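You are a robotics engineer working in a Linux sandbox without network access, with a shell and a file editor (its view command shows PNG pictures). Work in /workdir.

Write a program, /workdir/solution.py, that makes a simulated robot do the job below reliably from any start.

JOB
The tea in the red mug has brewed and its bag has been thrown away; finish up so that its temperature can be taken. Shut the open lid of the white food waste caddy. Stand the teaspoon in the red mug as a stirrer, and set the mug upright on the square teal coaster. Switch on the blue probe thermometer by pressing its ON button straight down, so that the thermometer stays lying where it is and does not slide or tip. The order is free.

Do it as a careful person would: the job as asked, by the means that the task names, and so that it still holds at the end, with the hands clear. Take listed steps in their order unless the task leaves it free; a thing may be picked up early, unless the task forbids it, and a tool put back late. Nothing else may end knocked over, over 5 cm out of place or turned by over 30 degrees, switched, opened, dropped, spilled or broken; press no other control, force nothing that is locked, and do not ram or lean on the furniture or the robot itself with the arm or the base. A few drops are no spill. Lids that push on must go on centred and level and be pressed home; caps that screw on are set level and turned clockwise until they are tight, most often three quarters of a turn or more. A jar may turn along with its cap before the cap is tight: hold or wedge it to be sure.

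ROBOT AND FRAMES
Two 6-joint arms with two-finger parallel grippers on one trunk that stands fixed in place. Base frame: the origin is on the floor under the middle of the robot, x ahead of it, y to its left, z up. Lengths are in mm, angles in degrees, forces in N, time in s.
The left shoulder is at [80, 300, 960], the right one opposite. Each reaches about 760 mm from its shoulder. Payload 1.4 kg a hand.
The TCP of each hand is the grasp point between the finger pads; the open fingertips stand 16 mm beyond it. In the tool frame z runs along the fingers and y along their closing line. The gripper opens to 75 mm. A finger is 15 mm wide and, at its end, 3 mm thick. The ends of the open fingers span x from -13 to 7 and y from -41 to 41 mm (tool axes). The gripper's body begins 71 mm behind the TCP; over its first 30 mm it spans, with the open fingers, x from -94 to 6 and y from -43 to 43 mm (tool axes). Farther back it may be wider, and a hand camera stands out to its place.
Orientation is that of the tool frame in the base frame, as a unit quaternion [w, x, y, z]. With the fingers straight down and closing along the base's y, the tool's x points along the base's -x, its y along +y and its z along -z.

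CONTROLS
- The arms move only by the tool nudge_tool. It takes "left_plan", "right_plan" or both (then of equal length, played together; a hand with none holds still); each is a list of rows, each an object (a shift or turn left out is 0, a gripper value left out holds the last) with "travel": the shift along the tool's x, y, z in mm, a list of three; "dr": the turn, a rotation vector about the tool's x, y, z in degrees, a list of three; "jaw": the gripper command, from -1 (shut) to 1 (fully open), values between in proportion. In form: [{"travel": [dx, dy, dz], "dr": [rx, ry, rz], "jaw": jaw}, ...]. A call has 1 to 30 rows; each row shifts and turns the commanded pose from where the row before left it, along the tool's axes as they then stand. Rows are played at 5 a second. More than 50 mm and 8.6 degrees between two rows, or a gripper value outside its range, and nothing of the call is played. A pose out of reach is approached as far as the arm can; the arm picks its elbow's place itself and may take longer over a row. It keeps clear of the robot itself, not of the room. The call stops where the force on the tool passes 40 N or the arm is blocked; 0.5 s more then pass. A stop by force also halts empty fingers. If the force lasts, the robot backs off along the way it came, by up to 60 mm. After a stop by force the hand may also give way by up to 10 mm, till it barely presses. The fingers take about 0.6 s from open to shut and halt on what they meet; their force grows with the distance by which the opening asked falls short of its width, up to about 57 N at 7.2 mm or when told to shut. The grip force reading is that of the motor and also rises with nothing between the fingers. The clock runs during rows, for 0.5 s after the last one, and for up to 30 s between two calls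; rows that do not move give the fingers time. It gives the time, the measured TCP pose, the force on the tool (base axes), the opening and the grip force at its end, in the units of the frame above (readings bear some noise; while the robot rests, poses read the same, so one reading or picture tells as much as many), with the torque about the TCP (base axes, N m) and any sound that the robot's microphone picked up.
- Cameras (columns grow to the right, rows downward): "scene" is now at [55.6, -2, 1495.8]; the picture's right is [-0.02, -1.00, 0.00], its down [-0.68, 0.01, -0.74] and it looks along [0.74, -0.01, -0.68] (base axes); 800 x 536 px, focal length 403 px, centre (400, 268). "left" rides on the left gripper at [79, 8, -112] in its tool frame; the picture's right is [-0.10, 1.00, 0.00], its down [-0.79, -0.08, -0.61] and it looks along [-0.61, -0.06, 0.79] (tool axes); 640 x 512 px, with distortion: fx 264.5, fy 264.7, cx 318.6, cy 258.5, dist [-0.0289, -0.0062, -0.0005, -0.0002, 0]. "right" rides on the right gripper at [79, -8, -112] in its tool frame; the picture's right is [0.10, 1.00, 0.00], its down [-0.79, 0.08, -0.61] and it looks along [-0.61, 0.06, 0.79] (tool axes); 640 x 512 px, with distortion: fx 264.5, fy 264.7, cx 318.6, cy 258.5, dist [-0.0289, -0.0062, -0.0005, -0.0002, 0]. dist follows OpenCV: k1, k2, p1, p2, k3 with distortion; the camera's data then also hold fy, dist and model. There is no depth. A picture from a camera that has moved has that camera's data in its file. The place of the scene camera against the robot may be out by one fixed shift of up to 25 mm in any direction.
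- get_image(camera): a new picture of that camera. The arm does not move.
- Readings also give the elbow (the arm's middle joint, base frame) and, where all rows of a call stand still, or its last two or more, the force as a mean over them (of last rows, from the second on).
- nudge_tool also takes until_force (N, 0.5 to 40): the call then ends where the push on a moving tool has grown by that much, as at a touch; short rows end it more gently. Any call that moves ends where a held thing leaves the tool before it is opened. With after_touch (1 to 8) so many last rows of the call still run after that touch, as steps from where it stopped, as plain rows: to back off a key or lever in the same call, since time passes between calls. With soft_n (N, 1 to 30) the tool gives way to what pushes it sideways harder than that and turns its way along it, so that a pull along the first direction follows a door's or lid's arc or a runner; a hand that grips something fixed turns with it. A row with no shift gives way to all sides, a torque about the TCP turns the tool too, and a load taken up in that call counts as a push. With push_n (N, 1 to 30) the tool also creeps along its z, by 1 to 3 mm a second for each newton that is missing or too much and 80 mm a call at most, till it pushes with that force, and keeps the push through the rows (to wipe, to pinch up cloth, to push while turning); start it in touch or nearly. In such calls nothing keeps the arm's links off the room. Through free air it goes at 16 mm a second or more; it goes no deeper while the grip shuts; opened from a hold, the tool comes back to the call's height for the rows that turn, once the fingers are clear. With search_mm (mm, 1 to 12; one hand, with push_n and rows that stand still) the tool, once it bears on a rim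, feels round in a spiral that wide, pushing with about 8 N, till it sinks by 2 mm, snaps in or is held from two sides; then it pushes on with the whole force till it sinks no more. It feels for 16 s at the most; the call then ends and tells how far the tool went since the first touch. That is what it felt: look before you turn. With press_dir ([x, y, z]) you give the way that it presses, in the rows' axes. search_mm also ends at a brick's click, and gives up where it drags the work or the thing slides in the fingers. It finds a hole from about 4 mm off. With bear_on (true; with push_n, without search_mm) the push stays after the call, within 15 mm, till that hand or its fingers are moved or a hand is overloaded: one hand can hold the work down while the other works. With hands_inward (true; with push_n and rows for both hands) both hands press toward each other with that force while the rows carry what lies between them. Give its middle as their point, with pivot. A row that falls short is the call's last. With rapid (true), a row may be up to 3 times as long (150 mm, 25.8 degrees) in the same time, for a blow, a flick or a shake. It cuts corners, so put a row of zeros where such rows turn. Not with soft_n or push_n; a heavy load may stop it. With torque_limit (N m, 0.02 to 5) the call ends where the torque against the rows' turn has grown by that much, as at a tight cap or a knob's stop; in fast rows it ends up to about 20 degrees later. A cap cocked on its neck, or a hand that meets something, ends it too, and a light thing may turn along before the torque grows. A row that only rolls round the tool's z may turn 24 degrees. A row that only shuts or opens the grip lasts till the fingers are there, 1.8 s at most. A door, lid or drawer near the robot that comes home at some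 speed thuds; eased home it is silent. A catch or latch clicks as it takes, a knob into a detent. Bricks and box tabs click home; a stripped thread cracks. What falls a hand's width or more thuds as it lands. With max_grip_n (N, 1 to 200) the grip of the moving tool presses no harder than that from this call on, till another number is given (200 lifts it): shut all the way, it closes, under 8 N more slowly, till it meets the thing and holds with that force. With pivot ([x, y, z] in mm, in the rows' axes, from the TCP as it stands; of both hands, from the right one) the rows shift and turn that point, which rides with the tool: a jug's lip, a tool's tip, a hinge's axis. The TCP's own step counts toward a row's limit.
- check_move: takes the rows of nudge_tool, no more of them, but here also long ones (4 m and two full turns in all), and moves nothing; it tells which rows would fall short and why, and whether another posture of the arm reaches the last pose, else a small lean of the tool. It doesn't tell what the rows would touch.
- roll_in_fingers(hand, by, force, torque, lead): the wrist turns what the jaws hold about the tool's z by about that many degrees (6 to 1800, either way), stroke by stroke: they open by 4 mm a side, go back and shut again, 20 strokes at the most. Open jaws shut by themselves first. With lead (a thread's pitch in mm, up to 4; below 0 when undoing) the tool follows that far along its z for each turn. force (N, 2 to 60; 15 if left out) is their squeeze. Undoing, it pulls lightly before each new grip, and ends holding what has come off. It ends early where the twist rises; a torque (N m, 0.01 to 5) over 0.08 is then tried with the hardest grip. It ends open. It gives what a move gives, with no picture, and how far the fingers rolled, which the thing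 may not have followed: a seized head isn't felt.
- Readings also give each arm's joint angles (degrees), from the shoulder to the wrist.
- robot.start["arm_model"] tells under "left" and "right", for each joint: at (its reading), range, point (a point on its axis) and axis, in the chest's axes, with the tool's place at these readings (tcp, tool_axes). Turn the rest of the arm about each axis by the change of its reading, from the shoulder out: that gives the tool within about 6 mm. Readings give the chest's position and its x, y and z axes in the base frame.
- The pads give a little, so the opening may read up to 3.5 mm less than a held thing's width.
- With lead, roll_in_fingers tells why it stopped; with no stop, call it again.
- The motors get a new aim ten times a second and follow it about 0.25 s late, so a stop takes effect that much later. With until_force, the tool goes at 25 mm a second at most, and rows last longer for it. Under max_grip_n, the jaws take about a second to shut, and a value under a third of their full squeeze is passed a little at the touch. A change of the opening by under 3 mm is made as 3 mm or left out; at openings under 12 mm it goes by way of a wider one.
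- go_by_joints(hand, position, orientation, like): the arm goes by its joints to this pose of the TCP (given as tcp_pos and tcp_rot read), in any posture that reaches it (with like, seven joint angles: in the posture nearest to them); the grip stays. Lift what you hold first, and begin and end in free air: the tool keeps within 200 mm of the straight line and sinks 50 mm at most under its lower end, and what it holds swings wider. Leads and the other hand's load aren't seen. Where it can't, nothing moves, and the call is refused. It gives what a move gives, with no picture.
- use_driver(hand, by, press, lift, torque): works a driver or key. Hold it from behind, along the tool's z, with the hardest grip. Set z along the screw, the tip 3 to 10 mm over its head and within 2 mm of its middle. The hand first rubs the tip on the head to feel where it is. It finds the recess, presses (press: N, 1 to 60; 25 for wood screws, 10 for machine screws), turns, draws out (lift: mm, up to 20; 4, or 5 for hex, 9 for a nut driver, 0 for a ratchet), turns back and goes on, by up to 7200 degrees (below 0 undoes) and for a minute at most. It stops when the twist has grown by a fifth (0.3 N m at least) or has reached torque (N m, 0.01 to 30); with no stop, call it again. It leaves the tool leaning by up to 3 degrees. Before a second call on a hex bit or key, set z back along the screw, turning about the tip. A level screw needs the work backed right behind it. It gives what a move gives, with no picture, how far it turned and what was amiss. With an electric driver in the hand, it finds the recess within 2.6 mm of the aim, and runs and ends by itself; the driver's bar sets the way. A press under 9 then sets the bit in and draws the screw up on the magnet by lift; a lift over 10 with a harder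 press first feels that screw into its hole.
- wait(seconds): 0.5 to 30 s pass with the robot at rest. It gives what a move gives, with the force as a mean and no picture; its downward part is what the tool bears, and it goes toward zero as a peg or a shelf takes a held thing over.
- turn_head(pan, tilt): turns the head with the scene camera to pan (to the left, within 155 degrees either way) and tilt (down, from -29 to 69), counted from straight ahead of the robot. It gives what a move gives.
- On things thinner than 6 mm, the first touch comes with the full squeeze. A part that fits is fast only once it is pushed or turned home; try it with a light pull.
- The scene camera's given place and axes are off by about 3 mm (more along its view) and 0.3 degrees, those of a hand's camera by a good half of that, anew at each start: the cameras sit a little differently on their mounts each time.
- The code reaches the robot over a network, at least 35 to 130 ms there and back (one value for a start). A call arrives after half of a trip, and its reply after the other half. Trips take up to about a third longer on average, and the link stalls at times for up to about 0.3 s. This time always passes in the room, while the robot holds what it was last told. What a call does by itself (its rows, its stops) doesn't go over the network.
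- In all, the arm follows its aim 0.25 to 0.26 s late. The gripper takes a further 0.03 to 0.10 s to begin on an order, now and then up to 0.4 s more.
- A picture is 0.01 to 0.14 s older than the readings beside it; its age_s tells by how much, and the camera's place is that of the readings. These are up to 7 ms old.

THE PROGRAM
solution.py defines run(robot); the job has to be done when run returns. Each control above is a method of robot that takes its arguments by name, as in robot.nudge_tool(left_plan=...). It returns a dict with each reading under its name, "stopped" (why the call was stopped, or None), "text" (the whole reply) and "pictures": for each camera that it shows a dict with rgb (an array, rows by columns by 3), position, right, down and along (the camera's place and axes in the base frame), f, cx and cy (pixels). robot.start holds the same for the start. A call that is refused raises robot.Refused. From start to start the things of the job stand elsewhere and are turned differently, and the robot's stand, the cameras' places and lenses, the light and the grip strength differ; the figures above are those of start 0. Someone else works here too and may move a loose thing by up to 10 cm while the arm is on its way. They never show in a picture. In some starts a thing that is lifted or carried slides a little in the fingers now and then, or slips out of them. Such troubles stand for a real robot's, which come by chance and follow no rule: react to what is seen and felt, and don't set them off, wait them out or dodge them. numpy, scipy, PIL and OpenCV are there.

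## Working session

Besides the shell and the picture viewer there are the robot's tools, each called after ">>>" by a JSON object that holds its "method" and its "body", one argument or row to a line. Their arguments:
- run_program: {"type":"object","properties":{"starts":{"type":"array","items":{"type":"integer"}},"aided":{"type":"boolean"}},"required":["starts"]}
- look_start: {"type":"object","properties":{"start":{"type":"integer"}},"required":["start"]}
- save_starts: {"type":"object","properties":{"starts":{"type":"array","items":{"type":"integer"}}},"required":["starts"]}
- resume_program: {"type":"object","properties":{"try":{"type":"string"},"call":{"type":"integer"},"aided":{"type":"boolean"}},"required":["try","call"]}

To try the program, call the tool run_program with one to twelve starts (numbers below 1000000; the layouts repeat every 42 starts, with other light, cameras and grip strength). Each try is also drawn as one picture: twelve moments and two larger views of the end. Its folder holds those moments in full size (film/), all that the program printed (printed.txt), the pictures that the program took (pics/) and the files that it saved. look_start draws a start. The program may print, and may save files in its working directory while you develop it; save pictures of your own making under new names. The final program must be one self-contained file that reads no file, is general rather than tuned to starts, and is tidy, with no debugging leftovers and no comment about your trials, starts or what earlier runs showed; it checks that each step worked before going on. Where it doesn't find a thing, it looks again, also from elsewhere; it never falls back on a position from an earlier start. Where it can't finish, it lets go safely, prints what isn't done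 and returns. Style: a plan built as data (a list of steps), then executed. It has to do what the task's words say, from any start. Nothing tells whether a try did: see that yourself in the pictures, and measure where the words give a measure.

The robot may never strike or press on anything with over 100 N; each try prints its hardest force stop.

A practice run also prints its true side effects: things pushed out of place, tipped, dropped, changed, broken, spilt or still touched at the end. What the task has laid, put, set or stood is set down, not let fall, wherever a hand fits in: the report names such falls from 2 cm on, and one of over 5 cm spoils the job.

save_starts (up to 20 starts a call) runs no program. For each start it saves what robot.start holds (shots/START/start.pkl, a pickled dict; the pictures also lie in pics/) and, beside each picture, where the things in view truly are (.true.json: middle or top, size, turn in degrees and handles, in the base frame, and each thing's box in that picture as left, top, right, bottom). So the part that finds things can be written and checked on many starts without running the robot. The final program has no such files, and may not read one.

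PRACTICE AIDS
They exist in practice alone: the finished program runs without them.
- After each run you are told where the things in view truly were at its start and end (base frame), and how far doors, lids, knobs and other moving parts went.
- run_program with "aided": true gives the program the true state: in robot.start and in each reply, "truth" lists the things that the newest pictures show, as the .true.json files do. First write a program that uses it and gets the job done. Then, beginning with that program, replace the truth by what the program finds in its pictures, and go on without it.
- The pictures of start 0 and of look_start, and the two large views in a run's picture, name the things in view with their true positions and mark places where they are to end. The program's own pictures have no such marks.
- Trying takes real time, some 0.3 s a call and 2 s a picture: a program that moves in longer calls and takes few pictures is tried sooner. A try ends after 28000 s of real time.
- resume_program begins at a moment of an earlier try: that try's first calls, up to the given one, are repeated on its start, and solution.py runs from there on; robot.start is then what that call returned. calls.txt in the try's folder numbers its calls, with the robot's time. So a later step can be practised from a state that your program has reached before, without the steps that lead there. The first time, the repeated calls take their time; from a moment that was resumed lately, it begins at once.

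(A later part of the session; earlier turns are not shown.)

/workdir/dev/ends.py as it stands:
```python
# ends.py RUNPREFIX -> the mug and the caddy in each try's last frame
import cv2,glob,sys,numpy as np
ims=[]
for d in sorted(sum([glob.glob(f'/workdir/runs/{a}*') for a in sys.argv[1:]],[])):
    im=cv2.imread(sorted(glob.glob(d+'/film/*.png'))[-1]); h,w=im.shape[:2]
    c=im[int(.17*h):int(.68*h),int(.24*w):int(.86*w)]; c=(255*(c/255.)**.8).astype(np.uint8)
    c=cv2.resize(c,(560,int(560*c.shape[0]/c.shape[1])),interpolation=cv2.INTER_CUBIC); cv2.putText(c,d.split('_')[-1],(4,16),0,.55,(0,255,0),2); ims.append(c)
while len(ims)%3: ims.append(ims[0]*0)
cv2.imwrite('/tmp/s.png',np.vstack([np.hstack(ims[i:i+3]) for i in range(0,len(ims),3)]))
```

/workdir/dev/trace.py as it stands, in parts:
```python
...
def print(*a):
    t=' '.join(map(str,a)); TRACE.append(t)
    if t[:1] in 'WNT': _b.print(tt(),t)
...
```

```bash
cd /workdir && cmp solution.py old/sol_051_clean.py && echo same && python3 dev/ends.py 051; rm -rf __pycache__; python3 -c "import ast;ast.parse(open('solution.py').read());print('ok')"; wc -l solution.py; ls -la /tmp/s.png
```

```text
same
ok
1814 solution.py
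-rw-r--r-- 1 agent agent 2576676 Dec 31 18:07 /tmp/s.png
```

View /tmp/s.png

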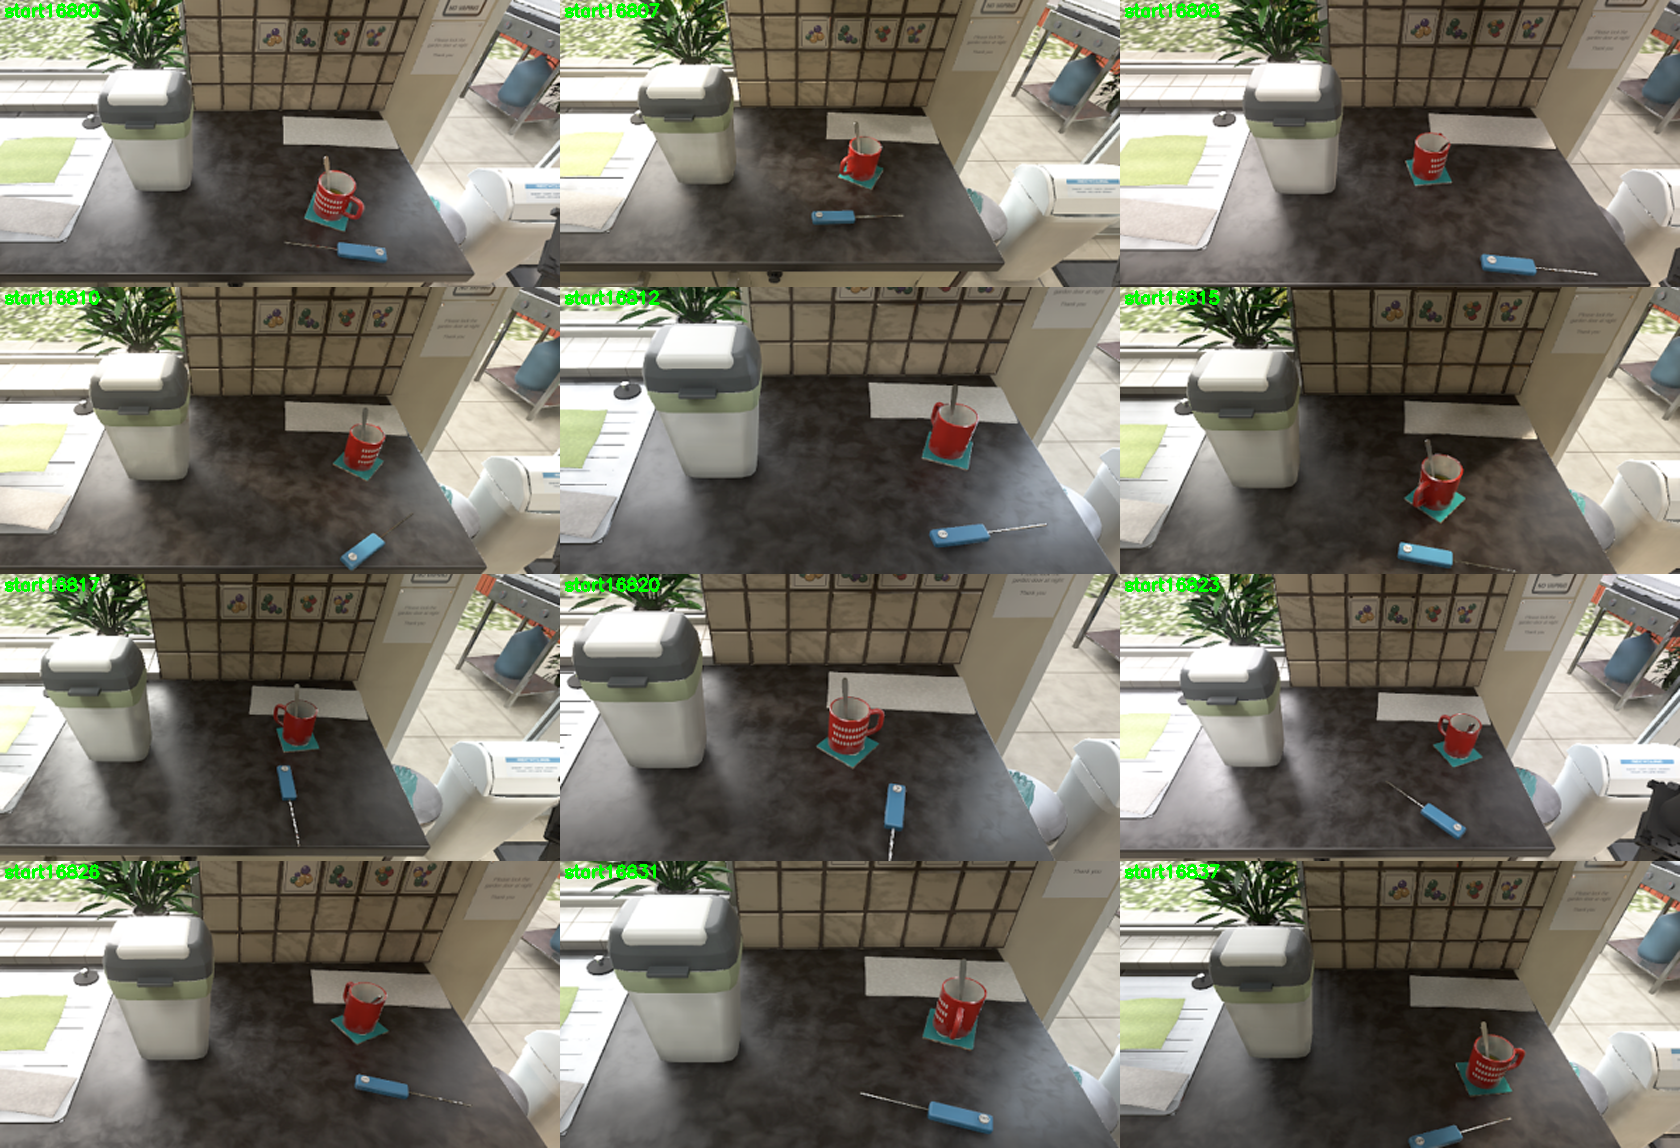

